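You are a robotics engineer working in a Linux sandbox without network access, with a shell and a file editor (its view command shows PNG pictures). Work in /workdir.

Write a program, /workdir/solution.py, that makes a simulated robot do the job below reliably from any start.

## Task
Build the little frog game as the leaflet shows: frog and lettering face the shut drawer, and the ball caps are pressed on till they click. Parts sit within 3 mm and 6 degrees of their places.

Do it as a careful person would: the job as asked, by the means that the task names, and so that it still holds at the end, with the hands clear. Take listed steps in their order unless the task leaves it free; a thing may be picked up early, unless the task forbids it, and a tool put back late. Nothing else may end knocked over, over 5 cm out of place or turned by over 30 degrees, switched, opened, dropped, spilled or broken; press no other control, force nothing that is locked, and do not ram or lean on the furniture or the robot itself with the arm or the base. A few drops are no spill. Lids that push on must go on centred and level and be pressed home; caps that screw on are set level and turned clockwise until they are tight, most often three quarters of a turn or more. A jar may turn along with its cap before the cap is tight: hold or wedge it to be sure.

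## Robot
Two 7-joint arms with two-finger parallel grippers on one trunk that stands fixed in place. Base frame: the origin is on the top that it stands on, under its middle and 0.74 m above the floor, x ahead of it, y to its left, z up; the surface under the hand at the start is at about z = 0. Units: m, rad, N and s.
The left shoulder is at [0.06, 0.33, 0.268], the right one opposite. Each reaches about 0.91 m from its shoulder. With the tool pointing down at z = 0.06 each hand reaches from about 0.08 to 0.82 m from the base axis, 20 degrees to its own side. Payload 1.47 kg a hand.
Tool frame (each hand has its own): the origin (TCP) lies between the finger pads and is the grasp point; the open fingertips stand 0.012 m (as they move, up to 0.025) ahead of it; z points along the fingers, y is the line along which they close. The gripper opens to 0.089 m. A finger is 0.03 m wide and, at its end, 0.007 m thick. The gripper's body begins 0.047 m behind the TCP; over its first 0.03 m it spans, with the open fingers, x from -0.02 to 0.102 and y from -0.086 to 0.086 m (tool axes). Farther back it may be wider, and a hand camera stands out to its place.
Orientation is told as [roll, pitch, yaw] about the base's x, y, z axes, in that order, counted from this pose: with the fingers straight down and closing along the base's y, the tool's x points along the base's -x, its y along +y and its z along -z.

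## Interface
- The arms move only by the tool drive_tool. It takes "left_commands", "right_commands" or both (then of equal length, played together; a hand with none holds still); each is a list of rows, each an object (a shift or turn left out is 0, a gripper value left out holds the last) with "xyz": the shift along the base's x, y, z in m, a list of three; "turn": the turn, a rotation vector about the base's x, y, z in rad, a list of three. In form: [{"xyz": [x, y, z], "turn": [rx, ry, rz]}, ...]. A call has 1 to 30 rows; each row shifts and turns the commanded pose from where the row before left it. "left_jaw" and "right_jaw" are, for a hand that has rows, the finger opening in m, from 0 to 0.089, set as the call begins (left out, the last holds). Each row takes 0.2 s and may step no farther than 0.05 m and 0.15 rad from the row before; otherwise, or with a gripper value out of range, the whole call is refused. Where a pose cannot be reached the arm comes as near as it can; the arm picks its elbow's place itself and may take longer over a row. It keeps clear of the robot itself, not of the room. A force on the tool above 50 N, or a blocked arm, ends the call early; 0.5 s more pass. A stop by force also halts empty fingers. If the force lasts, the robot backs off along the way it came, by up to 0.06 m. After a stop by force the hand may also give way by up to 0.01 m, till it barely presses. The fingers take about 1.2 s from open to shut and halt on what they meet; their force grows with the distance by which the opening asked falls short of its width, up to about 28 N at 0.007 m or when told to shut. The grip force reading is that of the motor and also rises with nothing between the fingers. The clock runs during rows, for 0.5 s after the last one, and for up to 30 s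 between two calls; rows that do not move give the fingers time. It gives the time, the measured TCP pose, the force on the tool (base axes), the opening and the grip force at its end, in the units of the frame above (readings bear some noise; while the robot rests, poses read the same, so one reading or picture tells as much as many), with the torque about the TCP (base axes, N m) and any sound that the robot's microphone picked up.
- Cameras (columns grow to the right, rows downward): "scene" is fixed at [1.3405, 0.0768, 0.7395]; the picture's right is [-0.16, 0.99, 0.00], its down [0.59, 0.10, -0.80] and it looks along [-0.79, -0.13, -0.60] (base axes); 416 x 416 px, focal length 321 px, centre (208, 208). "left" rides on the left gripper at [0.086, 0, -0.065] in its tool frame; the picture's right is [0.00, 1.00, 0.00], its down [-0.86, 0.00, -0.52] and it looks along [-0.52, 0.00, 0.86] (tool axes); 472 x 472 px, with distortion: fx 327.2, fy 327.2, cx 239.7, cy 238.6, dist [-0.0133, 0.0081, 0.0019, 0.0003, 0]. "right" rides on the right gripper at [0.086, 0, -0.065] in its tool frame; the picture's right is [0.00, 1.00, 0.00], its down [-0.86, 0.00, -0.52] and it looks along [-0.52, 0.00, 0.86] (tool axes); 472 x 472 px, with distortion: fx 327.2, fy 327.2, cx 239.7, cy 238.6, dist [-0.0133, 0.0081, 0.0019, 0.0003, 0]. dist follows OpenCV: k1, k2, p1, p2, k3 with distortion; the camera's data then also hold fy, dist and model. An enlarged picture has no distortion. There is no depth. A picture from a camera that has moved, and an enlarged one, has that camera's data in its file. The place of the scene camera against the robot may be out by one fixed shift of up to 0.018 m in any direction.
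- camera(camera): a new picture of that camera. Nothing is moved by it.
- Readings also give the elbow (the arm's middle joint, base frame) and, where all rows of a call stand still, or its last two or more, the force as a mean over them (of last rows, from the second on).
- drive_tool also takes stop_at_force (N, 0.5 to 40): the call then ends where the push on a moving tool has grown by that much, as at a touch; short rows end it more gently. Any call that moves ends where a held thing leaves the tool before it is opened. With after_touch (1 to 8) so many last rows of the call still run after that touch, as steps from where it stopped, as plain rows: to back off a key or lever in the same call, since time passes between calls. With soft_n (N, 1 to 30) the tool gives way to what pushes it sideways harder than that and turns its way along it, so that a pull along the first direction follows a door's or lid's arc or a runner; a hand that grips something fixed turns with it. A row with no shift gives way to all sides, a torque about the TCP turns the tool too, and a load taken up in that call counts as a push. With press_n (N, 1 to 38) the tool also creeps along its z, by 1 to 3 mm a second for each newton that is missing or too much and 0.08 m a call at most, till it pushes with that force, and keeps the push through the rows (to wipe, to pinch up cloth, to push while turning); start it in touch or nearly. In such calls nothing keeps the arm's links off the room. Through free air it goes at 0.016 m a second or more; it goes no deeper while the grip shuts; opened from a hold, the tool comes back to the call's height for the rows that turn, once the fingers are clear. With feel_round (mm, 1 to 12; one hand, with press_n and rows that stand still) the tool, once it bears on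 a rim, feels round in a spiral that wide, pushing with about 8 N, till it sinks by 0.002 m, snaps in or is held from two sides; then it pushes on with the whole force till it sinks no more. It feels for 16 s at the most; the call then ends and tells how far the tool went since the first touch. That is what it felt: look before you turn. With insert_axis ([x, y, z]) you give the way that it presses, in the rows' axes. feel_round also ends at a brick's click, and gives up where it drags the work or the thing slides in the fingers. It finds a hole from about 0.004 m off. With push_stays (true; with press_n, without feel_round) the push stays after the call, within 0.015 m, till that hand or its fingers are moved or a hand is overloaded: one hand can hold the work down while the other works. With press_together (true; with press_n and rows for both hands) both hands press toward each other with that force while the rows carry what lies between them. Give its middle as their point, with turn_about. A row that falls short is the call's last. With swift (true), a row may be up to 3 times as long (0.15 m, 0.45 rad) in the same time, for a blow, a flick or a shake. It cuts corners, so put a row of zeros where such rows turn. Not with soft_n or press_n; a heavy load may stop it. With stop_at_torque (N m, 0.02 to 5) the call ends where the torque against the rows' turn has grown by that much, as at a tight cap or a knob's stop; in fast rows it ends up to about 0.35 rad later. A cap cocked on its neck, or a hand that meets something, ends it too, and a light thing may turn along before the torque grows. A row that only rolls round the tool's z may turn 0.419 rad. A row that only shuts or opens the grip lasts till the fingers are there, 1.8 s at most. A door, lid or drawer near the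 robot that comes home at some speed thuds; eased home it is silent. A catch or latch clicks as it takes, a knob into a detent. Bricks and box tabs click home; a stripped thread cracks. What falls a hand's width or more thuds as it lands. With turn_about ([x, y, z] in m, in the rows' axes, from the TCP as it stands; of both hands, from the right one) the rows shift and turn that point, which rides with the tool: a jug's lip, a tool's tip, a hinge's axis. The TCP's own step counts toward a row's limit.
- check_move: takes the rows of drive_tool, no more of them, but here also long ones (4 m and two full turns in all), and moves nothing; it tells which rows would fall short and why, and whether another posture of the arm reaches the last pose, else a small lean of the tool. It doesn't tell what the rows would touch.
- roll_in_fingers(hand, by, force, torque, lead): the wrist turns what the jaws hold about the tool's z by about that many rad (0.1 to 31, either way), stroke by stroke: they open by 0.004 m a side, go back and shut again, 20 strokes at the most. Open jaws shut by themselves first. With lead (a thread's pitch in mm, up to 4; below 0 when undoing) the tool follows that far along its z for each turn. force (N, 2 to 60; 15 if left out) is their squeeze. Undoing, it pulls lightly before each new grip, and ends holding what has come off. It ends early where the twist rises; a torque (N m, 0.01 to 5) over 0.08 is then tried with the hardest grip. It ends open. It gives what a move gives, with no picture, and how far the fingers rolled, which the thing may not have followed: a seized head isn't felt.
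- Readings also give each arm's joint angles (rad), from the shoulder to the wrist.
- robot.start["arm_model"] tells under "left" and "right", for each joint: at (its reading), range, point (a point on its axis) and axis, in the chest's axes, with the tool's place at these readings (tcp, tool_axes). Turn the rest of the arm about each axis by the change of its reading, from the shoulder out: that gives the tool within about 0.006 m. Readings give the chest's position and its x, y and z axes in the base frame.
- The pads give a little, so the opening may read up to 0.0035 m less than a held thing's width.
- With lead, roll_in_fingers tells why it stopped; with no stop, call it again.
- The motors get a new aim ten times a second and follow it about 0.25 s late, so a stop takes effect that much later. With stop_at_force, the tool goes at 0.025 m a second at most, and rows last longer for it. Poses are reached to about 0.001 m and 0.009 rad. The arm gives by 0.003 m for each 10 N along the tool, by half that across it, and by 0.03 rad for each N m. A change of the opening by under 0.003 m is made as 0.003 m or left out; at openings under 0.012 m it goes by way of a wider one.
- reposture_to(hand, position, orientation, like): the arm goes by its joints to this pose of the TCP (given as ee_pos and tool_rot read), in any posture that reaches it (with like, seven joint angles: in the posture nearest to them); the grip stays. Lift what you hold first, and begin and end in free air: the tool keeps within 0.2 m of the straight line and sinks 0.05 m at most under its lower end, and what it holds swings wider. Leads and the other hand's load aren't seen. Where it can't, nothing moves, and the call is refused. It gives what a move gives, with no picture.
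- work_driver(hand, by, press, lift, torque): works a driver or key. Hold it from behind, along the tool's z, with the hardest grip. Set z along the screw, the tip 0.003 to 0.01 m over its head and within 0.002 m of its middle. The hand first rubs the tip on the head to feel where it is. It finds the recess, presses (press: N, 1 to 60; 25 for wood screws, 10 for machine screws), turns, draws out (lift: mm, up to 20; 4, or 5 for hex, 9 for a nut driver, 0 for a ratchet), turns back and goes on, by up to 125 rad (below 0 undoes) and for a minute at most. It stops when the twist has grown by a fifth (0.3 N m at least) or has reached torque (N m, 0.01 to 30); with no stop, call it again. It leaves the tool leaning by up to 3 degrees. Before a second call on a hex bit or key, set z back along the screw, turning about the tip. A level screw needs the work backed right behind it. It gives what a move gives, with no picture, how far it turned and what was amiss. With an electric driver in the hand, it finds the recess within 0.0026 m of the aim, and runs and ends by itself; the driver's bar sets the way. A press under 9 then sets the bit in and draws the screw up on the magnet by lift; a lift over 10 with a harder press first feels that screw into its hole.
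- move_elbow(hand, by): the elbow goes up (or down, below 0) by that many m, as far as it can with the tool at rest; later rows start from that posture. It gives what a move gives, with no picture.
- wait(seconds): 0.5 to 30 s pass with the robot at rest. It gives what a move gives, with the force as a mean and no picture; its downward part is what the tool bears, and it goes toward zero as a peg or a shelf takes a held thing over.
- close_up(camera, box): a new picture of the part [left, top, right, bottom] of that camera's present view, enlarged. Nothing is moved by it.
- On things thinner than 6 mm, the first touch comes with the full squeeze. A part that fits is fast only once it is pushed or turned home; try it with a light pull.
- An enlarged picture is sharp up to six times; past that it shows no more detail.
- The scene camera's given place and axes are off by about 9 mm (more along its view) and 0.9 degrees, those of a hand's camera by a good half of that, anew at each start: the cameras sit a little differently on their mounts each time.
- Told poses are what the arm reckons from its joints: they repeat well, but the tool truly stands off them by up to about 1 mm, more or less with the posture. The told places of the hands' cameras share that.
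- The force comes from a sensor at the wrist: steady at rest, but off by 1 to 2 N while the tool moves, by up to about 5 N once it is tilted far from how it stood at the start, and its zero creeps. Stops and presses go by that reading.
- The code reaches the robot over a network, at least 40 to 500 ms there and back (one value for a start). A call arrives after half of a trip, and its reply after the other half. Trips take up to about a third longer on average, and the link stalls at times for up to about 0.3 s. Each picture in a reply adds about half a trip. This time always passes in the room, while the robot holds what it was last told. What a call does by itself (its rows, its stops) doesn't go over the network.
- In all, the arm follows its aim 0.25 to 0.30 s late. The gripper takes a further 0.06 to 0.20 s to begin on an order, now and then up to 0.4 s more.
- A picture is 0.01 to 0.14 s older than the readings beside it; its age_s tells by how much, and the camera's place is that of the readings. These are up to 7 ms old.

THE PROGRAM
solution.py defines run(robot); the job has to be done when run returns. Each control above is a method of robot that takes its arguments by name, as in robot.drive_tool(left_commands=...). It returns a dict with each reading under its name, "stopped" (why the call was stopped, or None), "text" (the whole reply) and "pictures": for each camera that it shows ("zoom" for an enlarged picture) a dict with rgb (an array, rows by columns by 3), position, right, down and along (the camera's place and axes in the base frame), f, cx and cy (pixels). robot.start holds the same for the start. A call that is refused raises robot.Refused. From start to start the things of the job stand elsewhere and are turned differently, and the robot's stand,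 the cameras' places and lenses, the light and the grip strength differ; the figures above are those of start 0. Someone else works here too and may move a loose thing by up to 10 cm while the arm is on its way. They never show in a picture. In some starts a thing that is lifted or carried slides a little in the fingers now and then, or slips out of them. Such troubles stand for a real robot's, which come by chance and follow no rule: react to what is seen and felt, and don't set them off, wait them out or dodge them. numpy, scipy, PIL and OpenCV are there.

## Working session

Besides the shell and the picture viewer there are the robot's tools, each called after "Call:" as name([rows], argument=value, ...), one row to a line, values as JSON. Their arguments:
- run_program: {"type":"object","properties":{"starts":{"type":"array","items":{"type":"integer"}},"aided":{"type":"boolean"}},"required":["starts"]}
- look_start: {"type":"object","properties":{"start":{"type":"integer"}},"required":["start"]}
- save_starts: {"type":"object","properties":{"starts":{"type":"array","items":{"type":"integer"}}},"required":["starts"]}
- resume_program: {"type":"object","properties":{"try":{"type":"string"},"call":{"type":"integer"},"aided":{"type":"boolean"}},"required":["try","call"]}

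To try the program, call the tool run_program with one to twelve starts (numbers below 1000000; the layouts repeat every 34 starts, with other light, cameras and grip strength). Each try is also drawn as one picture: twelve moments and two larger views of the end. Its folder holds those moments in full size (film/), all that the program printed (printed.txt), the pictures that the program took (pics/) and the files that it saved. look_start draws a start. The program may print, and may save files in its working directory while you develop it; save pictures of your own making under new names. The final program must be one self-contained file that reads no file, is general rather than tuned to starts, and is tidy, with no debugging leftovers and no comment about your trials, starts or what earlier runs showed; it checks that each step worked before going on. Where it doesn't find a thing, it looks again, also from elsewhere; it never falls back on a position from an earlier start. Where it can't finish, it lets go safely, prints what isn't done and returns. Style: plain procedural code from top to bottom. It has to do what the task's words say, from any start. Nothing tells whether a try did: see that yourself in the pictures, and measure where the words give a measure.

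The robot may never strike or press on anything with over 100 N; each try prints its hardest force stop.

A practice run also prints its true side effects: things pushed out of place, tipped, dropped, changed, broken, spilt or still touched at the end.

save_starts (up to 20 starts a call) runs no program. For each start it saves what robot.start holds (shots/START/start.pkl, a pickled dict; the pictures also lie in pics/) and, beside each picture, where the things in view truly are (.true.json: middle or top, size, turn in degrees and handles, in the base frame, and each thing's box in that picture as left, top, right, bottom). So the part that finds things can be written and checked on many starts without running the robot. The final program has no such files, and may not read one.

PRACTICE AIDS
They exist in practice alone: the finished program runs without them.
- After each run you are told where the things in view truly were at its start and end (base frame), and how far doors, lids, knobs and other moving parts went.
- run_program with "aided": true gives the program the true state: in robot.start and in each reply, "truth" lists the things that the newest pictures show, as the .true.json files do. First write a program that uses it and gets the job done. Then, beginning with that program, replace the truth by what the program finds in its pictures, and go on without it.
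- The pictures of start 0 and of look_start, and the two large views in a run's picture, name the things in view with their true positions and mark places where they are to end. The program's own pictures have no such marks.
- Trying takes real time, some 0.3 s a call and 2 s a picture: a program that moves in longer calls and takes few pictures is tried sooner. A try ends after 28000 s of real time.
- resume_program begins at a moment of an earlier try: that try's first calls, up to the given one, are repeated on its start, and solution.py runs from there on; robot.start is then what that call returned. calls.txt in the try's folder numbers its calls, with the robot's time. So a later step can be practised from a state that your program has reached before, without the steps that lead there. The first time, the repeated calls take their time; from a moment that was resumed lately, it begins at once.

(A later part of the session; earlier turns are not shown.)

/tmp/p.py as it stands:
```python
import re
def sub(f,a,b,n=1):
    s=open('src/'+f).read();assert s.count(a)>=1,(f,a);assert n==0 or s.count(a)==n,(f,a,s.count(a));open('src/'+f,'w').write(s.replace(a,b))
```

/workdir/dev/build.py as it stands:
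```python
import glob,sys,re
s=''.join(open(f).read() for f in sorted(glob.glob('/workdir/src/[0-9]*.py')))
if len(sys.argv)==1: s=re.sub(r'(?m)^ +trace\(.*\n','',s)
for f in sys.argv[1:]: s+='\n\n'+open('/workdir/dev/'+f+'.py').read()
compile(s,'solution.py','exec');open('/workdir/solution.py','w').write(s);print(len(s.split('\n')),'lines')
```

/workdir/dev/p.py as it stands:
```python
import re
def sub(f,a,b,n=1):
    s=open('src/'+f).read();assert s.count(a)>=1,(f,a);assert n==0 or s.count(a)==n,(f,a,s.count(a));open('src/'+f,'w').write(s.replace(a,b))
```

```bash
cd /workdir && cat src/90_steps.py && cat src/50_motion.py
```

```text
# ---------------------------------------------------------------- the steps of the leaflet

PATIENCE = 2000  # seconds that one step may take


def check_case():
    """Measures the case anew from above."""
    for _ in visits(lookout(WORLD['case']['pose'][:3, 3], turn) for turn in (140, 220, 60)):
        if refit('case', [look()], BASE_TRIALS[2:]) and not confirm('case'):
            return calibrate_scene()
        find_again('case')
    raise Failed('the case could not be measured')


def walk_case(path):
    start = path[0]
    grasp = take('case', lambda: walking_grasp(path) if apart(WORLD['case'], body_of('case', start)) < 12 else None)
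    if grasp:
        post = inv(grasp['hold'])[:3, 3]
        drive([pose @ inv(ARM['hold']) for pose in strokes_along(grasp['path'], post)], stop_at_force=22)
        let_go(grasp['jaw'])
    check_case()


def clear_lane():
    """Moves small parts and the case till the drawer has a free way in."""
    for _ in range(16):
        path, in_way = plan_lane()
        trace('lane', len(path), six(inv(path[0]) @ path[-1]), in_way)
        if not in_way and len(path) == 1:
            return
        for name in in_way:
            move_aside(name, swept_area(path))
        if len(path) > 1:
            walk_case(path[:14])
        else:
            check_case()
    raise Failed('the way for the drawer could not be cleared')


def fetch(name):
    """Picks a part up so that it can go in; where no grasp allows that, it is first put down at a better place."""
    for _ in range(4):
        if name == 'drawer':
            clear_lane()
        if take(name, lambda: grasp_for(name, ways_in(name))):
            return lift()
        move_aside(name, corners_of(WORLD['case']))
    raise Failed(f'no grasp was found for the {name}')


def knob_grasp(way):
    return grasp_for('drawer', [(0, [WORLD['drawer']['pose']] + way)], options=grasps(PINCHES['knob']))


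def shut_drawer():
    """Eases the drawer shut, with the open fingers against its front on both sides of the knob."""
    grasp = approach('drawer', lambda: knob_grasp([WORLD['case']['pose'] @ seats('drawer')[0]]))
    if not grasp:
        raise Failed("the drawer's front is out of reach")
    shut = WORLD['case']['pose'] @ seats('drawer')[0]
    drive([shut @ shift(y=-6) @ inv(grasp['hold'])], 3, stop_at_force=5)
    drive([shut @ shift(y=12) @ inv(grasp['hold'])], 1, stop_at_force=3)
    trace('shut', six(inv(shut) @ ARM['tool'] @ grasp['hold']))
    back = shift(*-15 * shut[:3, 1]) @ ARM['tool']
    drive([back, back @ shift(z=-STAND_OFF)], 15)
    WORLD['drawer'].update(seat=seats('drawer')[0], pose=shut)


def open_drawer():
    """Draws the drawer right out by its knob and sets it on the table; where it catches, it is eased to and fro."""
    def way_out():
        return [WORLD['case']['pose'] @ shift(0, -305 - HOVER, height) for height in (FLOOR, 0)]

    for name in lying_in(carry(WORLD['case']['pose'], LANE), 16):
        move_aside(name, carry(WORLD['case']['pose'], LANE))
    if not take('drawer', lambda: knob_grasp(way_out())):
        raise Failed("the drawer's knob is out of reach")
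    out, down = (pose @ inv(ARM['hold']) for pose in way_out())
    for force in (4, 4, 6, 6, 9, 9):
        if not drive([out], 2.5, stop_at_force=force):
            drive([down], 2.5, stop_at_force=4)
            break
        check_grip()
        drive([shift(*12 * WORLD['case']['pose'][:3, 1]) @ ARM['tool']], 2.5, stop_at_force=4)
    let_go(ARM['grasp']['jaw'])
    check_case()
    note_base('drawer')
    if WORLD['drawer']['base']:
        shut_drawer()
        raise Failed('the drawer is jammed')
    find_again('drawer')


def at_seat(name):
    """Whether a part, as last seen, is in its place in the case."""
    body, case = WORLD[name], WORLD['case']['pose']
    return any(norm(body['pose'][:3, 3] - (case @ seat)[:3, 3]) < 2.6 and norm(turn_between(body['pose'], case @ seat)) < 9 * DEG
               for seat in seats(name))


LEAST_SCORE = {'bridge': 0.28}  # seen from above, the glossy sides of a bridge look grey


def seen_near_seat(name, views, trials):
    """Corrects the pose of a part in the case; tells whether the views show it."""
    body = WORLD[name]
    found = best_fit(body, views, others_than(name), trials, WORLD['case']['pose'])
    trace('seat', name, len(views), found['score'], sum(m['total'] for m in found['matches']), six(inv(body['pose']) @ found['pose']))
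    seen = found['score'] > LEAST_SCORE.get(body['kind'], 0.5)
    if seen:
        body.update(pose=found['pose'], seat=inv(WORLD['case']['pose']) @ found['pose'])
    return seen


def check_seat(name, views):
    """Makes sure that a part sits in its place, with a closer look where the views leave a doubt."""
    body, planned = WORLD[name], WORLD[name]['seat']
    if seen_near_seat(name, views, SEAT_TRIALS[:1]) and at_seat(name):
        return
    trace('DOUBT', name)
    body.update(seat=planned, pose=WORLD['case']['pose'] @ planned)
    middle, radius = extent(body)
    views = close_views(middle, radius + 70)
    if not refit('case', views[:-1] or views):
        check_case()
    trials = SEAT_TRIALS + [(40, (2, 40, 0.5, 0.004, 0.004, 0.02))] * (name == 'drawer')
    if not seen_near_seat(name, views, trials):
        find_again(name)
    note_base(name)
    if not at_seat(name):
        raise Failed(f"the {name} isn't in its place")


def note_base(name):
    """Counts a part as being in the case, or not, by where it was last seen. A cap counts only once it was pressed on."""
    body = WORLD[name]
    seat = inv(WORLD['case']['pose']) @ body['pose']
    if name == 'drawer':
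        inside = abs(seat[0, 3]) < 6 and -260 < seat[1, 3] < -100 and abs(yaw_of(seat)) < 0.1
    else:
        inside = at_seat(name) and (body['kind'] != 'cap' or body.get('pressed'))
    body.update(base='case' if inside else None, seat=seat, pressed=inside)


def fell_through(name):
    """Whether a part may have gone through a hole of the deck: it was seen down there, or isn't seen anywhere."""
    body = WORLD[name]
    corners = carry(inv(WORLD['case']['pose']), corners_of(body))
    sunk = abs(corners.mean(0)[:2]).max() < 100 and corners[:, 2].max() < DECK + 6
    return body['kind'] in ('cap', 'post') and (body.get('searches') == 1 if body.get('lost') else sunk)


def take_stock(name):
    """Frees the hand and makes sure of where a part is. The drawer is taken out for one that may lie in it."""
    body = WORLD[name]
    if ARM['held']:
        free_hand()
    if WORLD['drawer'].get('base') and fell_through(name):
        body['searches'] = 2
        open_drawer()
        body.update(lost=True, pose=shift(*extent(WORLD['drawer'])[0]))
    if body.get('lost'):
        find_again(name)
    if not body.get('base'):
        note_base(name)


def fit_part(name):
    """Does one step of the leaflet; after any mishap it takes stock and tries again."""
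    body, trouble = WORLD[name], None
    ARM['deadline'] = ARM['reading']['time_s'] + PATIENCE
    for _ in range(12):
        if body.get('searches', 0) > 2:
            break
        try:
            take_stock(name)
            if body['base'] != 'case':
                fetch(name)
                put_in(name)
            if name == 'drawer' and not at_seat(name):
                shut_drawer()
            views = [look()]
            refit('case', views)
            return check_seat(name, views)
        except (Failed, ARM['robot'].Refused) as mishap:
            trace('TROUBLE', mishap)
            trouble = mishap
    raise GivenUp(trouble)


def inspect_game():
    """Looks the finished game over; gives the parts that aren't in their places."""
    ARM['deadline'] = np.inf
    views = close_views(*extent(WORLD['case']))
    refit('case', views[:-1] or views)
    amiss = []
    for name in PARTS:
        try:
            check_seat(name, views)
        except Failed:
            amiss.append(name)
    return amiss


def clear_hand():
    """Lets go of anything that is still held, and takes the hand up and away."""
    ARM['deadline'] = np.inf
    for release in (free_hand, lay_anywhere, put_back):
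        if ARM['held']:
            with contextlib.suppress(Failed, ARM['robot'].Refused):
                release()
    with contextlib.suppress(Failed, ARM['robot'].Refused):
        travel(raised(ARM['tool'], 300))


def run(robot):
    begin(robot)
    to_do = list(PARTS)
    try:
        survey()
        for _ in range(3):
            while to_do:
                fit_part(to_do[0])
                to_do.pop(0)
            to_do = inspect_game()
            if not to_do:
                break
    except (Failed, GivenUp, robot.Refused) as trouble:
        print(f'Stopped: {trouble}.')
    clear_hand()
    undone = [name for name in PARTS if name in to_do or not at_seat(name)]
    print('Not done: ' + ', '.join(undone) + '.' if undone else 'The game is built.')


# ---------------------------------------------------------------- moving

class Failed(Exception):
    """A step didn't work out."""


class GivenUp(Exception):
    """A step isn't worth another try."""


ARM = {}  # the robot, its last reading, the tool's pose, and the part in the hand with its pose in the tool's frame
DOWN = spin(PI * Y_AXIS)
CRUISE = 215.0  # what is carried this high passes over everything but the leaflet


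def note(reading):
    axes = Rotation.from_euler('xyz', reading['right_tool_rot']).as_matrix() @ DOWN[:3, :3]
    ARM.update(reading=reading, tool=frame(axes, 1000 * np.array(reading['right_ee_pos']) + ARM['offset']),
               width=1000 * reading['right_width'], force=np.array(reading['right_force']))
    ARM['heard'] += reading.get('heard') or ''
    return reading['stopped']


def forward(joints, side='right'):
    """Tool poses for rows of joint angles, with the direction of each joint's axis and a point on it."""
    model = ARM['start']['arm_model'][side]
    poses = np.tile(shift(*1000 * np.array(ARM['start']['chest position'])), (len(joints), 1, 1))
    axes, points = [], []
    for axis, point, angles in zip(unit(np.array(model['axis'])), 1000 * np.array(model['point']), (np.array(joints) - model['at']).T):
        axes.append(poses[:, :3, :3] @ axis)
        points.append(poses[:, :3, :3] @ point + poses[:, :3, 3])
        cross = np.cross(np.eye(3), axis)
        step = np.tile(np.eye(4), (len(joints), 1, 1))
        step[:, :3, :3] += np.multiply.outer(np.sin(angles), cross) + np.multiply.outer(1 - np.cos(angles), cross @ cross)
        step[:, :3, 3] = point - step[:, :3, :3] @ point
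        poses = poses @ step
    return poses @ frame(np.transpose(model['tool_axes']), 1000 * np.array(model['tcp'])), np.stack(axes, 1), np.stack(points, 1)


def postures(poses):
    """For each of the tool poses: the joint angles with the elbow up, their room to the limits, and the joints' places."""
    poses = np.array(poses)
    joints = np.tile([0, 0.2, 0, 1.5, 0, 1.3, 0], (len(poses), 1))
    joints[:, 0] = np.arctan2(*(poses[:, :2, 3] - ARM['shoulder'][:2]).T[::-1])
    roll = forward(joints)[0][:, :3, :3].transpose(0, 2, 1) @ poses[:, :3, :3]
    joints[:, 6] = np.arctan2(roll[:, 1, 0] - roll[:, 0, 1], roll[:, 0, 0] + roll[:, 1, 1])
    for _ in range(14):
        now, axes, points = forward(joints)
        turn = now[:, :3, :3].transpose(0, 2, 1), poses[:, :3, :3].transpose(0, 2, 1)
        error = np.c_[(poses - now)[:, :3, 3] / 300, np.cross(*turn).sum(1) / 2]
        slopes = np.concatenate([np.cross(axes, now[:, None, :3, 3] - points) / 300, axes], 2)
        slopes[:, 2] = 0
        step = (slopes @ np.linalg.solve(slopes.transpose(0, 2, 1) @ slopes + 1e-4 * np.eye(6), error[..., None]))[..., 0]
        joints += step / np.maximum(1, 2 * abs(step).max(1, keepdims=True))
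    joints[:, 6] = (joints[:, 6] + PI) % (2 * PI) - PI
    low, high = np.array(ARM['start']['arm_model']['right']['range']).T
    low = np.maximum(low + 0.08, [-9, -9, -9, 0.68, -2.2, 0.2, -9])
    high = np.minimum(high - 0.08, [9, 9, 9, 9, 2.2, 2.4, 9])
    room = np.minimum(joints - low, high - joints).min(1)
    return joints, np.where(norm(error, axis=1) < 0.002, room, -1), points


def others_than(*names):
    """The things whose places are known, less these and what the hand holds."""
    return [body for name, body in WORLD.items() if name not in names and name != ARM['held'] and not body.get('lost')]


def obstacles(*left_out):
    """Points on all other things, the highest first."""
    points = np.vstack([carry(body['pose'], SKINS[body['kind']]) for body in others_than(*left_out)])
    return points[np.argsort(-points[:, 2])]


def above(points, height):
    return points[:bisect.bisect(points, -height, key=lambda point: -point[2])]


def box_gap(points, pose, low, high, limit):
    """The least distance from the points to any of the boxes, counted up to the limit."""
    local = (points - pose[:3, 3]) @ pose[:3, :3]
    for axis in (1, 0, 2):
        local = local[(local[:, axis] > low[:, axis].min() - limit) & (local[:, axis] < high[:, axis].max() + limit)]
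    local = local[:, None]
    return np.sqrt((np.maximum(np.maximum(low - local, local - high), 0) ** 2).sum(2).min(initial=limit ** 2))


def arm_gap(points, chain):
    """The least distance from the arm's links to the points."""
    chain = np.vstack([(chain[0] + chain[3]) / 2, chain[[3, 4, 6]]])
    points = above(points, chain[:, 2].min() - 80)[::3]
    points = points[norm(points[:, :2] - ARM['shoulder'][:2], axis=1) > 70]
    gaps = [norm(points - a - np.outer(np.clip((points - a) @ (b - a) / norm(b - a) ** 2, 0, 1), b - a), axis=1).min(initial=999)
            for a, b in zip(chain, chain[1:])]
    return min(*gaps, *chain[:, 2]) - 58


def gap_at(points, pose, chain, boxes, limit):
    """The gap that the boxes at this pose and the arm keep from the points, counted up to the limit."""
    return min(box_gap(above(points, lowest(pose, *boxes) - limit), pose, *boxes, limit), arm_gap(points, chain))


def moving_boxes():
    """The boxes of the hand, and one round what it holds."""
    low, high = hand_boxes(ARM['width'])
    if ARM['held']:
        corners = corners_of(dict(WORLD[ARM['held']], pose=ARM['hold']))
        low, high = np.vstack([low, corners.min(0)]), np.vstack([high, corners.max(0)])
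    return low, high


def lowest(poses, low, high):
    """The height of the lowest corner of the boxes, at each of the poses."""
    ups = np.array(poses)[..., 2, None, :3]
    return np.minimum(ups * low, ups * high).sum(-1).min(-1) + np.array(poses)[..., 2, 3]


def drive(poses, pace=45.0, **options):
    """Takes the tool through the poses, by at most pace mm a row. Gives the reason if it was stopped."""
    rows, last = [], ARM['tool']
    for pose in poses:
        move, turn = pose[:3, 3] - last[:3, 3], turn_between(last, pose)
        count = int(max(norm(move), norm(turn) * 320) / pace) + 1
        rows += [dict(xyz=(move / count / 1000).tolist(), turn=(turn / count).tolist())] * count
        last = pose
    for first in range(0, len(rows), 30):
        if note(ARM['robot'].drive_tool(right_commands=rows[first:first + 30], **options)):
            break
    return ARM['reading']['stopped']


def stay(rows=2, **options):
    return note(ARM['robot'].drive_tool(right_commands=[{}] * rows, **options))


def set_jaw(width):
    stay(2, right_jaw=float(np.clip(width, 0, 89)) / 1000)
    for _ in range(4):
        before = ARM['width']
        stay(1)
        if abs(ARM['width'] - before) < 0.3:
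            break


def raised(pose, height):
    """The pose lifted till all of the hand is at that height, and drawn in as far as the arm's reach asks."""
    pose = shift(z=max(0, height - lowest(pose, *moving_boxes()))) @ pose
    inward = unit((ARM['shoulder'] - pose[:3, 3]) * [1, 1, 0])
    options = [shift(*inward * step) @ pose for step in (0, 15, 30, 50, 75, 100, 140, 180, -30, -60, -100)]
    return options[np.argmax(postures(options)[1] > -0.06)]


def route(stations):
    """For each leg between the stations, the poses along which the joints turn evenly, and the joints' places."""
    joints = postures(stations)[0]
    roll = ARM['reading']['right_joint angles'][6]
    ends = np.where(np.arange(len(joints)) < len(joints) / 2, roll, joints[-1, 6])
    joints[:, 6] += 2 * PI * np.round((ends - joints[:, 6]) / (2 * PI))
    legs = []
    for start, goal, first, last in zip(stations, stations[1:], joints, joints[1:]):
        count = int(max(abs(last - first).max() / 0.06, norm(goal[:3, 3] - start[:3, 3]) / 20)) + 1
        poses, _, chains = forward(np.linspace(first, last, count + 1)[1:])
        line = np.linspace(start[:3, 3], goal[:3, 3], count + 1)[1:]
        straight = slice(0 if norm(goal[:2, 3] - start[:2, 3]) < 190 else 2, 3)
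        poses[:, straight, 3] = line[:, straight]
        poses[-1] = goal
        legs.append((list(poses), list(chains)))
    return legs


def thinned(poses):
    """As few of the poses as rows of full length need."""
    kept = [ARM['tool']]
    for pose, following in zip(poses, poses[1:]):
        if norm(following[:3, 3] - kept[-1][:3, 3]) > 44 or norm(turn_between(kept[-1], following)) > 0.137:
            kept.append(pose)
    return kept[1:] + poses[-1:]


def lowered(poses, points, boxes):
    """The poses of a route, let down as far as there is room, so that a part that slips doesn't fall far."""
    needs = []
    for pose in poses[:-1]:
        options = [shift(z=-depth) @ pose for depth in np.arange(0, max(1, lowest(pose, *boxes) - 40), 20)]
        clear = itertools.takewhile(lambda each: each[1] > -0.06 and gap_at(points, each[0], each[2], boxes, 30) > 27,
                                    zip(options, *postures(options)[1:]))
        needs.append(min((option[2, 3] for option, _, _ in clear), default=pose[2, 3]))
    needs = ndimage.grey_dilation(needs + [poses[-1][2, 3]], structure=np.minimum(0, 50 - 25 * abs(np.arange(-8, 9))), mode='nearest')
    return [shift(z=min(0, need - pose[2, 3])) @ pose for need, pose in zip(needs, poses)]


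def free_route(goal):
    """A way to the goal that keeps clear of everything: the poses up and over, and those down."""
    points, boxes, start = obstacles(), moving_boxes(), ARM['tool']
    near = norm(goal[:2, 3] - start[:2, 3]) < 30 and norm(turn_between(start, goal)) < 0.35
    best = -np.inf, None, None
    for pull, height in [(0, 0)] * int(near) + list(itertools.product((0, 0.5, 0.9), (CRUISE, CRUISE + 50, CRUISE + 100))):
        first, last = raised(start, height), raised(goal, height)
        detour = [raised(shift(*pull * (WORKPLACE - pose[:2, 3])) @ pose, height) for pose in (first, last) if pull]
        legs = route([start, first, *detour, last, goal])
        poses, chains = (sum((leg[k] for leg in legs), []) for k in (0, 1))
        gaps = np.array([gap_at(points, pose, chain, boxes, 30) for pose, chain in zip(poses, chains)])
        ends = np.minimum(*(norm(np.array(poses)[:, :3, 3] - end[:3, 3], axis=1) for end in (start, goal)))
        margin = (gaps - np.clip(ends / 12 - 1, 0.5, 18)).min()
        if margin > best[0] + 2 * bool(pull) and (not pull or postures(detour)[1].min() > -0.06):
            best = margin, poses, len(legs[-1][0])
        if best[0] >= 0:
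            break
    margin, poses, down = best
    if margin < -15:
        raise Failed('there is no free way for the hand')
    if ARM['held'] and extent(held_body())[1] < 60:
        poses = lowered(poses, points, boxes)
    return poses[:-down], poses[-down:]


def travel(goal, jaw=None):
    """Takes the tool through free air to the goal: up, over, and gently down."""
    if ARM['reading']['time_s'] > ARM['deadline']:
        raise GivenUp('a step was tried again and again without success')
    options = {} if jaw is None else dict(right_jaw=jaw / 1000)
    for _ in range(3):
        over, down = free_route(goal)
        stopped = None if all(at(pose) for pose in over) else drive(thinned(over), **options)
        if not stopped and not at(goal):
            straighten()
            stopped = drive(thinned(down), stop_at_force=10, **options)
        if stopped and 'blocked' not in stopped:
            raise Failed(f'the hand was {stopped}')
        straighten()
        if at(goal):
            if jaw is not None and abs(ARM['width'] - jaw) > 2:
                set_jaw(jaw)
            return
    raise Failed('the hand did not arrive')


def at(pose):
    return norm(pose[:3, 3] - ARM['tool'][:3, 3]) < 3 and norm(turn_between(pose, ARM['tool'])) < 0.03


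def reposture(side, joints):
    pose = forward([joints], side)[0][0]
    angles = Rotation.from_matrix((pose @ DOWN)[:3, :3]).as_euler('xyz')
    note(ARM['robot'].reposture_to(hand=side, position=(pose[:3, 3] / 1000).tolist(), orientation=angles.tolist(), like=list(joints)))


def straighten():
    """The elbow wanders off to a side as the arm follows rows; this brings it back."""
    joints, room, chain = (each[0] for each in postures([ARM['tool']]))
    if norm(1000 * np.array(ARM['reading']['right_elbow']) - chain[3]) > 30:
        note(ARM['robot'].move_elbow(hand='right', by=0.3))
    if abs(ARM['reading']['right_joint angles'][2]) > 0.7 and room > 0:
        poses, _, chains = forward(np.linspace(ARM['reading']['right_joint angles'], joints, 8))
        points, boxes = obstacles(), moving_boxes()
        if min(min(gap_at(points, pose, links, boxes, 70), lowest(pose, *boxes)) for pose, links in zip(poses, chains)) > 60:
            with contextlib.suppress(ARM['robot'].Refused):
                reposture('right', joints.tolist())


def park_left_arm():
    for swing in (-0.9, -1.6, -2.3):
        reposture('left', [swing, 0.35, 0, 0.9, 0, 1.5, -1])


def held_body():
    return body_of(WORLD[ARM['held']]['kind'], ARM['tool'] @ ARM['hold'])


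def look(camera='right', middle=None, radius=None):
    """A new view, enlarged round a ball if one is given."""
    lens = ARM['start']['pictures'][camera]
    size = len(lens['rgb'])
    centre, half = np.full(2, size / 2), size / 2
    if middle is not None:
        eye = ARM['tool'] @ ARM['lens'] if camera == 'right' else told_eye(lens)
        spot = carry(inv(eye @ MOUNT[camera]), middle)
        depth = max(spot[2], 1)
        half = np.clip(lens['f'] * radius * norm(spot) / depth ** 2, size / 12, size / 2)
        centre = np.clip([lens['cx'], lens['cy']] + lens['f'] * spot[:2] / depth, half, size - half)
    left, top, side = int(centre[0] - half), int(centre[1] - half), int(2 * half)
    reply = ARM['robot'].close_up(camera=camera, box=[left, top, left + side, top + side])
    picture = reply['pictures']['zoom']
    ARM['heard'] += reply.get('heard') or ''
    if camera == 'right':
        ARM['tool'] = told_eye(picture) @ inv(ARM['lens'])
        ARM['sightings'].append((ARM['tool'][:3, :3], 1000 * np.subtract(picture['position'], ARM['reading']['right_ee_pos'])))
    screens = [hand_body(ARM['tool'], ARM['width'])]
    if camera == 'scene':
        screens.append(arm_body(forward([ARM['reading']['right_joint angles']])[2][0], ARM['tool']))
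    return view_of(picture, camera, screens + ([held_body()] if ARM['held'] else []))


def place_lens():
    """From the pictures so far: where the hand's camera is told to sit on the tool, and the steady level offset of the readings."""
    axes, gaps = zip(*ARM['sightings'])
    slopes = np.vstack([np.c_[turn, X_AXIS, Y_AXIS] for turn in axes])
    values = np.linalg.lstsq(slopes, np.concatenate(gaps), rcond=None)[0]
    ARM.update(lens=frame(ARM['lens'][:3, :3], values[:3]), offset=np.r_[values[3:], 0])
    note(ARM['reading'])


def begin(robot):
    ARM.update(robot=robot, start=robot.start, held=None, hold=None, heard='', used=[], sightings=[], deadline=np.inf)
    poses, _, points = forward([robot.start['arm_model']['right']['at']])
    ARM.update(shoulder=points[0, 0], lens=inv(poses[0]) @ told_eye(robot.start['pictures']['right']), offset=np.zeros(3))
    note(robot.start)
    WORLD.clear()
    WORLD['robot'] = body_of('robot', np.eye(4))
    for camera in MOUNT:
        MOUNT[camera] = np.eye(4)
        GREY[camera] = table_grey(robot.start['pictures'][camera])
```

```bash
cd /workdir && cat src/80_handling.py
```

```text
# ---------------------------------------------------------------- picking up and putting down

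# How freely a fit may move each of these, from hardly to far: (reach, leeway).
BASE_TRIALS = [(3, (1.5, 1.5, 0.4, 0.002, 0.002, 0.008)), (8, (5, 5, 0.5, 0.002, 0.002, 0.03)), (25, on_table(25))]
HOLD_TRIALS = [(3, (0.5, 0.3, 0.4, 0.004, 0.01, 0.004)), (8, (4, 0.5, 4, 0.01, 0.15, 0.01)), (20, (10, 0.5, 10, 0.02, 0.4, 0.02))]
SEAT_TRIALS = [(4, (1, 1, 0.2, 0.004, 0.004, 0.015)), (8, (4, 4, 4, 0.1, 0.1, 0.1))]


def base_fit(name, views, trials, least=30):
    """The case or a rack as the views show it, or None if they don't show that many points of its outline."""
    pose = flat(*WORLD[name]['pose'][:2, 3], yaw_of(WORLD[name]['pose']))
    if name == 'case':
        body = best_fit(body_of(name, pose), views, others_than(name), trials)
    else:
        body = best_fit(filled(name, pose), views, others_than(name, *contents(name)), trials)
    trace('refit', name, views[0]['camera'], body['score'], sum(m['total'] for m in body['matches']), six(inv(pose) @ body['pose']))
    return body if body['score'] > 0.5 and sum(len(match['points']) for match in body['matches']) > least else None


def refit(name, views, trials=BASE_TRIALS[:2]):
    """Corrects the pose of the case or a rack, and so of all that is in it; tells whether it is seen there."""
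    body = base_fit(name, views, trials)
    if body:
        move_base(name, body['pose'])
    return bool(body)


def confirm(name):
    """Looks at a thing from where the hand is and corrects its pose. Gives the name of what isn't seen there, if any."""
    body = WORLD[name]
    if name == 'case':
        return None if refit(name, [look()]) else name
    if body.get('base') or body['kind'] in BOARDS:
        views, base = [look()], body['base']
        base_seen = not base or refit(base, views)
        found = best_fit(body, views, others_than(name), SEAT_TRIALS[:1])
        trace('confirm', name, found['score'], six(inv(body['pose']) @ found['pose']))
        if found['score'] < (0.4 if base_seen else 0.65):
            return base if base == 'case' and not base_seen else name
        body.update(pose=found['pose'], seat=base and inv(WORLD[base]['pose']) @ found['pose'])
        return None
    middle, radius = extent(body)
    ends = turned([centred(body)], (0, 180) if body['kind'] == 'cap' else (0,))  # from afar, a cap's two ends look alike
    starts = turned(ends, (0, -12, 12, -24, 24, -36, 36))
    found = locate(body['kind'], [look('right', middle, radius + 25)], others_than(name), middle, 20, starts)
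    trace('confirm', name, found['merit'], found['score'], six(inv(body['pose']) @ found['pose']))
    if found['merit'] < 0.6:
        return name
    body['pose'] = found['pose']
    return None


def apart(first, second):
    """How far the same thing at two poses lies from itself, at the most."""
    return norm(corners_of(first) - corners_of(second), axis=1).max()


def approach(name, choose):
    """Brings the open hand round a thing, with the grasp that choose gives for where it lies.

    A thing that can't be made out from the hand's last stop is trusted once a search has found it at the same place.
    """
    trusted = False
    for _ in range(6):
        grasp = choose()
        if not grasp:
            return None
        trace('grasp', name, grasp['cost'], six(grasp['tool']), grasp['jaw'], grasp.get('swings'))
        ARM['used'].append((name, grasp['tool']))
        planned = dict(WORLD[name])
        travel(planned['pose'] @ grasp['tool'] @ shift(z=-STAND_OFF), grasp['jaw'])
        lost = confirm(name)
        if lost and not trusted:
            trusted = stays_put(lost)
        elif apart(planned, WORLD[name]) < 8:
            goal = WORLD[name]['pose'] @ grasp['tool']
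            if not drive([goal @ shift(z=15 - STAND_OFF), goal], stop_at_force=5) and at(goal):
                return grasp
            drive([goal @ shift(z=-STAND_OFF)])
    raise Failed(f'the hand could not get at the {name}')


def flat_in_pads(hold, grasp):
    """The nearest hold that the pads allow: they leave a part free only to slide and turn in their plane."""
    slide = hold @ inv(grasp['hold'])
    return shift(slide[0, 3], 0, slide[2, 3]) @ spin(np.arctan2(slide[0, 2], slide[0, 0]) * Y_AXIS) @ grasp['hold']


def take(name, choose):
    """Grips a thing; gives the grasp, or None if there is none."""
    for _ in range(4):
        grasp = approach(name, choose)
        if not grasp:
            return None
        set_jaw(0)
        if grasp.get('rough') and ARM['width'] > 8:
            grasp.update(span=ARM['width'], width=ARM['width'])
        if grasp['width'] - 3.5 < ARM['width'] < grasp['span'] + 3.5:
            off = inv(ARM['tool']) @ WORLD[name]['pose'] @ grasp['tool']
            ARM.update(held=name, hold=flat_in_pads(off @ grasp['hold'], grasp), grasp=dict(grasp, taken=ARM['tool']), heard='')
            WORLD[name]['base'] = None
            return grasp
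        let_go(grasp['jaw'], STAND_OFF)
    shun(name)
    raise Failed(f'the {name} could not be gripped')


def let_go(width, back=55):
    if ARM['held']:
        move_base(ARM['held'], held_body()['pose'])
        ARM['held'] = None
    set_jaw(width)
    drive([ARM['tool'] @ shift(z=-back)], pace=15, stop_at_force=15)


def check_grip():
    if abs(ARM['width'] - ARM['grasp']['width']) > 0.5 * ARM['grasp']['width'] or 'left the tool' in (ARM['reading']['stopped'] or ''):
        raise Failed(f"the {ARM['held']} slipped from the fingers")


def lift():
    """Lifts the held part off; a board that was pinched at a slant swings into line as it rises."""
    top = corners_of(WORLD[ARM['held']])[:, 2].max()
    drive([raised(ARM['tool'], top + 10) if ARM['grasp'].get('swings') else shift(z=25) @ ARM['tool']], stop_at_force=15)
    check_grip()


def measure_hold(views, trials=HOLD_TRIALS, enough=0.55):
    """Finds the held part, which may have slid or turned between the pads; short of a good enough fit, it searches widely.

    Tells whether the part is seen.
    """
    ARM['hold'] = flat_in_pads(ARM['hold'], ARM['grasp'])
    part, others, tool = held_body(), others_than(), ARM['tool']
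    views = [dict(view, screens=view['screens'][:-1]) for view in views]
    best = best_fit(part, views, others, trials, tool, 0.15)
    trace('hold', len(views), best['score'], six(inv(tool) @ best['pose'] @ inv(part['pose']) @ tool))
    if best['score'] < enough:
        pads = tool @ shift(z=finger_tip(ARM['width']) - 12)
        slides = [pads @ shift(x, 0, z) @ spin(turn * Y_AXIS) @ inv(pads)
                  for x, z in ((0, 0), (-9, 0), (9, 0), (0, 9)) for turn in np.linspace(-0.6, 0.6, 9)]
        slid = max((fit(dict(part, pose=slide @ part['pose']), views, others, *HOLD_TRIALS[1], tool, 0.15) for slide in slides),
                   key=lambda found: found['score'])
        trace('hold wide', slid['score'], six(inv(tool) @ slid['pose'] @ inv(part['pose']) @ tool))
        best = slid if slid['score'] > best['score'] + 0.15 else best
    if best['score'] > 0.35:
        ARM['hold'] = inv(tool) @ best['pose']
    return best['score'] > 0.35


def inspect_hold():
    """Shows the held part to the scene camera, which then sees any slide that the hand's camera can't.

    A cap is shown between the fingers, since they hide it from the side; all else is shown broadside.
    """
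    turns = (30, -30, 0, 150, -150) if WORLD[ARM['held']]['kind'] == 'cap' else (90, -90, 60, -60, 120, -120)
    place = WORLD['case']['pose'][:3, 3]
    sight = told_eye(ARM['start']['pictures']['scene'])[:3, 3] - place
    poses = [raised(upright(*place, np.arctan2(sight[1], sight[0]) + turn * DEG), 130) for turn in turns]
    points, boxes = obstacles(), moving_boxes()
    for pose in [shift(z=rise) @ pose for rise in (0, 40, 80, 120) for pose in poses]:
        _, room, chain = (each[0] for each in postures([pose]))
        if room > 0.05 and gap_at(points, pose, chain, boxes, 30) > 25:
            travel(pose)
            break
    middle, radius = extent(held_body())
    if not measure_hold([look(), look('scene', middle, radius + 40)], enough=0.85):
        raise Failed(f"the {ARM['held']} isn't seen in the hand")


def views_at(base):
    """Views of the held part at the case or rack that it is to go in, lined up with that, and whether that is seen there."""
    own = look()
    middle, radius = extent(held_body())
    seen = ARM['held'] != 'drawer' and refit(base, [own])
    if seen:
        scene = look('scene', middle - [0, 0, 25], radius + 60)
        found = base_fit(base, [scene], [(4, (2, 2, 0.01, 1e-4, 1e-4, 1e-4))], 8)
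    else:
        scene = look('scene', extent(WORLD[base])[0], 1.7 * extent(WORLD[base])[1])
        found = base_fit(base, [scene], BASE_TRIALS)
        if found and base == 'case' and apart(body_of(base, found['pose']), WORLD[base]) > 2:
            move_base(base, found['pose'])
    if found:
        scene['centre'] = scene['centre'] + project(scene, carry(found['pose'] @ inv(WORLD[base]['pose']), middle)) - project(scene, middle)
    return [own, scene], bool(seen or found) or base != 'case'


def follow(way, beyond, force):
    """Moves the held part slowly along a straight way and a little beyond, till it meets something."""
    ahead = unit(way[-1][:3, 3] - way[0][:3, 3])
    drive([pose @ inv(ARM['hold']) for pose in (shift(*ahead * 5) @ way[0], shift(*ahead * beyond) @ way[-1])], 2.5, stop_at_force=force)
    check_grip()
    trace('follow', six(inv(way[-1]) @ held_body()['pose']))


def shortfall(way):
    """How far the held part stands before the end of a way."""
    return (way[-1] - held_body()['pose'])[:3, 3] @ unit(way[-1][:3, 3] - way[0][:3, 3])


def ease_down(way):
    """A board that binds in its grooves pushes the hand aside at each stop, so it is sent on from there as long as it gains."""
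    before = np.inf
    while 2 < shortfall(way) < before - 1:
        before = shortfall(way)
        drive([shift(z=-before - 3) @ ARM['tool']], 2.5, stop_at_force=5)
        check_grip()
        trace('eased', six(inv(way[-1]) @ held_body()['pose']))
    return shortfall(way) < 9


def present_grasp():
    return dict(ARM['grasp'], hold=ARM['hold'], reserve=-0.06)


def hover(name, base, inspected):
    """Brings the held part to the start of its way in, as measured there. Gives that way.

    The cameras may see the part badly there, so a seeming slide is checked in the open.
    """
    trusted = False
    for _ in range(6):
        pair = best_pair([present_grasp()], ways_in(name, base), obstacles())
        if not pair or (name == 'drawer' and not boards_in_reach()):
            raise Failed(f'the {name} has no way in as it is held')
        planned = WORLD[base]['pose']
        travel(pair['way'][0] @ inv(ARM['hold']))
        views, seen = views_at(base)
        if not seen and not trusted:
            trusted = stays_put(base)
            continue
        before = held_body()
        seen = measure_hold(views, *((HOLD_TRIALS[:1], 0) if inspected else ()))
        if not seen and name == 'drawer':
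            raise Failed("the drawer isn't seen in the hand")
        way = [WORLD[base]['pose'] @ inv(planned) @ pose for pose in pair['way']]
        if not inspected and name != 'drawer' and (not seen or apart(before, held_body()) > 4):
            inspect_hold()
            inspected = True
        elif apart(held_body(), dict(before, pose=way[0])) < 9:
            return way
    raise Failed(f'the {name} could not be lined up')


def press_cap(way, may_feel):
    """Presses the held cap on to its pin, for which it may first feel round; tells whether it clicked."""
    down = [0, 0, -1]
    if may_feel and 3 < shortfall(way) < 12 and 'snap' not in ARM['heard']:
        stay(2, press_n=18, feel_round=5, insert_axis=down)
    for force in (12, 20, 28, 38):
        if 'snap' not in ARM['heard'] and abs(shortfall(way)) < 3.5 and norm((way[-1] - held_body()['pose'])[:2, 3]) < 7:
            stay(8, press_n=force, insert_axis=down)
            check_grip()
    trace('pressed', shortfall(way), ARM['heard'])
    return 'snap' in ARM['heard']


NUDGES = [(0, 0), (0, 0), (-1.5, 0), (1.5, 0), (0, -1.5), (0, 1.5), (0, 0), (-1.8, -1.8), (1.8, 1.8), (-1.8, 1.8), (1.8, -1.8)]


def put_in(name, base='case'):
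    """Lowers or slides the held part in and lets go; where it catches, it is measured and lined up anew."""
    kind = WORLD[name]['kind']
    for attempt, (x, y) in enumerate(NUDGES[1:] if kind == 'drawer' else NUDGES):
        inspected = attempt in (1, 6) and kind != 'drawer'
        if inspected:
            inspect_hold()
        way = hover(name, base, inspected)
        nudge = shift(*WORLD[base]['pose'][:3, :3] @ ((y, 0, x) if kind == 'drawer' else (x, y, 0)))
        follow([nudge @ pose for pose in way], *((0, 4) if kind == 'drawer' else (3, 5)))
        seat = inv(WORLD[base]['pose']) @ way[-1]
        drop = min(abs(seat[2, 3] - place[2, 3]) for place in seats(name, base))
        seat = shift(0, -shortfall(way) * (kind == 'drawer'), -drop) @ seat
        if kind == 'drawer':
            went_in = seat[1, 3] > -245
        elif kind == 'cap':
            went_in = press_cap(way, attempt > 0)
        elif kind in BOARDS:
            went_in = ease_down(way)
        else:
            went_in = shortfall(way) < min(3, 6.5 - drop)
        if went_in:
            let_go(ARM['grasp']['width'] + 8)
            WORLD[name].update(base=base, seat=seat, pose=WORLD[base]['pose'] @ seat, pressed=True)
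            return
        stay(1)
        drive([way[0] @ inv(ARM['hold'])], pace=15, stop_at_force=20)
        check_grip()
    raise Failed(f'the {name} would not go in')


def set_down(pose):
    """Lays the held part on the table."""
    name, way = ARM['held'], way_down(pose)[0][1]
    travel(way[0] @ inv(ARM['hold']))
    measure_hold([look()])
    follow(way, 3, 3)
    let_go(ARM['grasp']['jaw'])
    WORLD[name]['pose'] = shift(*extent(WORLD[name])[0][:2]) @ centred(dict(WORLD[name], pose=pose))
    if name == 'frog' and pose[2, 2] < 0.99:
        find_again(name)


def put_back():
    """Sets the held part down where it was taken from; the table straightens it if it has turned between the pads."""
    tool = ARM['grasp']['taken']
    measure_hold([look()])
    travel(shift(z=20 - lowest(tool, *moving_boxes())) @ tool)
    drive([tool], 2.5, stop_at_force=8)
    ARM['hold'] = inv(ARM['tool']) @ WORLD[ARM['held']]['pose']
    let_go(ARM['grasp']['jaw'])


def rack_pair(name, choices):
    """The best of the grasps for putting a part back into its rack, if it has one.

    A board that stands there already is stood more upright, or else turned round.
    """
    body, points = WORLD[name], obstacles(name)
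    ways = ways_in(name, body['rack']) if 'rack' in body else []
    rises = [poses[0][2, 2] - body['pose'][2, 2] if body['base'] else 1 for _, poses in ways]
    better = [way for way, rise in zip(ways, rises) if rise > 0.5]
    about = [way for way, rise in zip(ways, rises) if abs(rise) < 0.2 and way[1][0][:3, 1] @ body['pose'][:3, 1] < 0]
    return best_pair(choices, better, points) or best_pair(choices, about if body['kind'] in BOARDS else [], points)


def drag(name):
    """Draws a part that the fingers can't get round toward more room, with their tips on its top."""
    def choose():
        points = obstacles(name)
        choices = pickable(name, WORLD[name]['pose'], points, touches(WORLD[name]), 300)
        return best_pair([dict(touch, jaw=0) for touch in choices], ways_out(name), points)

    touch = approach(name, choose)
    if not touch:
        shun(name)
        raise Failed(f'there is no way to move the {name}')
    move, push = touch['way'][-1] @ inv(touch['way'][0]), dict(press_n=max(1, 5 + ARM['force'][2]), insert_axis=[0, 0, -1])
    trace('drag', move[:3, 3])
    stay(6, **push)
    drive([move @ ARM['tool']], 2.5, stop_at_force=12, **push)
    let_go(0)
    WORLD[name]['pose'] = move @ WORLD[name]['pose']
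    find_again(name)


def move_aside(name, kept_free):
    """Puts a part back into its rack, or else lays it down at a handy place."""
    def choose():
        body, points = WORLD[name], obstacles(name)
        choices = pickable(name, body['pose'], points, edge_grasps(body['kind']) if body['kind'] in BOARDS else None)
        pair = rack_pair(name, choices)
        if pair or body['kind'] in BOARDS:
            return pair and dict(pair, racked=True)
        pose = place_aside(name, choices, kept_free)
        if pose is not None:
            return best_pair(choices, way_down(pose), points)
        return next(iter(pickable(name, body['pose'], points, rough_grasps(body), 40)), None)

    grasp = take(name, choose)
    if not grasp:
        return drag(name)
    lift()
    if grasp.get('swings'):
        inspect_hold()
    if grasp.get('racked'):
        put_in(name, WORLD[name]['rack'])
    elif grasp.get('rough'):
        lay_anywhere(kept_free)
        find_again(name)
    else:
        set_down(grasp['way'][-1])


def lay_anywhere(kept_free=None):
    """Lowers what the hand holds on to a free place of the table, whichever way up it is, and lets go."""
    name = ARM['held']
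    places = free_spots(name, corners_of(WORLD['case']) if kept_free is None else kept_free)
    if not places:
        return put_back()
    tool = upright(*places[0], 0, azimuth(places[0]) + PI)
    travel(shift(z=35 - lowest(tool, *moving_boxes())) @ tool)
    drive([shift(z=finger_tip(ARM['width']) + 2) @ tool], 2.5, stop_at_force=3)
    let_go(min(89, ARM['width'] + 14))
    WORLD[name]['lost'] = True


def free_hand():
    """After a mishap: puts away what the hand still holds, or looks for what has fallen out of it."""
    name = ARM['held']
    set_jaw(0)
    if name == 'case':
        let_go(ARM['grasp']['jaw'])
    elif ARM['width'] < 2.5:
        WORLD[name].update(pose=held_body()['pose'], lost=True, pressed='snap' in ARM['heard'])
        ARM['held'] = None
        find_again(name)
    elif name == 'drawer':
        put_back()
    elif ARM['grasp'].get('stubborn') and WORLD[name]['kind'] not in BOARDS:
        lay_anywhere()
    else:
        ARM['grasp']['stubborn'] = True
        inspect_hold()
        if rack_pair(name, [present_grasp()]):
            return put_in(name, WORLD[name]['rack'])
        pose = None if WORLD[name]['kind'] in BOARDS else place_aside(name, [present_grasp()], corners_of(WORLD['case']))
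        if pose is None:
            raise Failed(f'there is no place for the {name}')
        set_down(pose)
```

```bash
cd /workdir && python - <<'E'
exec(open('dev/p.py').read())
sub('90_steps.py', "-260 < seat[1, 3] < -100", "-260 < seat[1, 3] < -90")
E
python dev/build.py && python -m py_compile solution.py && wc -l solution.py && grep -n "trace\|open(\|pickle\|truth" solution.py | head; head -40 solution.py; python -m pyflakes solution.py 2>&1 | head; cp -r src backup/src_v5; cp solution.py backup/solution_v5.py
```

```text
2325 lines
2324 solution.py
"""Builds the little frog game in the order of its leaflet.

Every part is known by a model made of convex pieces. It is found by matching
that model to the colours and edges in the pictures, taken with a grasp that
fits both where it lies and where it goes, measured again in the hand, put in
by feel and then checked in its place. The right arm does the work.

Lengths are in mm, angles in rad, and poses are 4 x 4 matrices.
"""
import bisect
import contextlib
import functools
import itertools

import cv2
import numpy as np
from numpy.linalg import inv, norm
from scipy import ndimage, optimize, sparse, spatial
from scipy.spatial.transform import Rotation

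PI = np.pi
DEG = PI / 180
X_AXIS, Y_AXIS, Z_AXIS = np.eye(3)


# ---------------------------------------------------------------- geometry

def shift(x=0.0, y=0.0, z=0.0):
    pose = np.eye(4)
    pose[:3, 3] = x, y, z
    return pose


def spin(vector):
    pose = np.eye(4)
    pose[:3, :3] = cv2.Rodrigues(np.asarray(vector, float))[0]
    return pose


def frame(axes, place):
python3.13: No module named pyflakes
```

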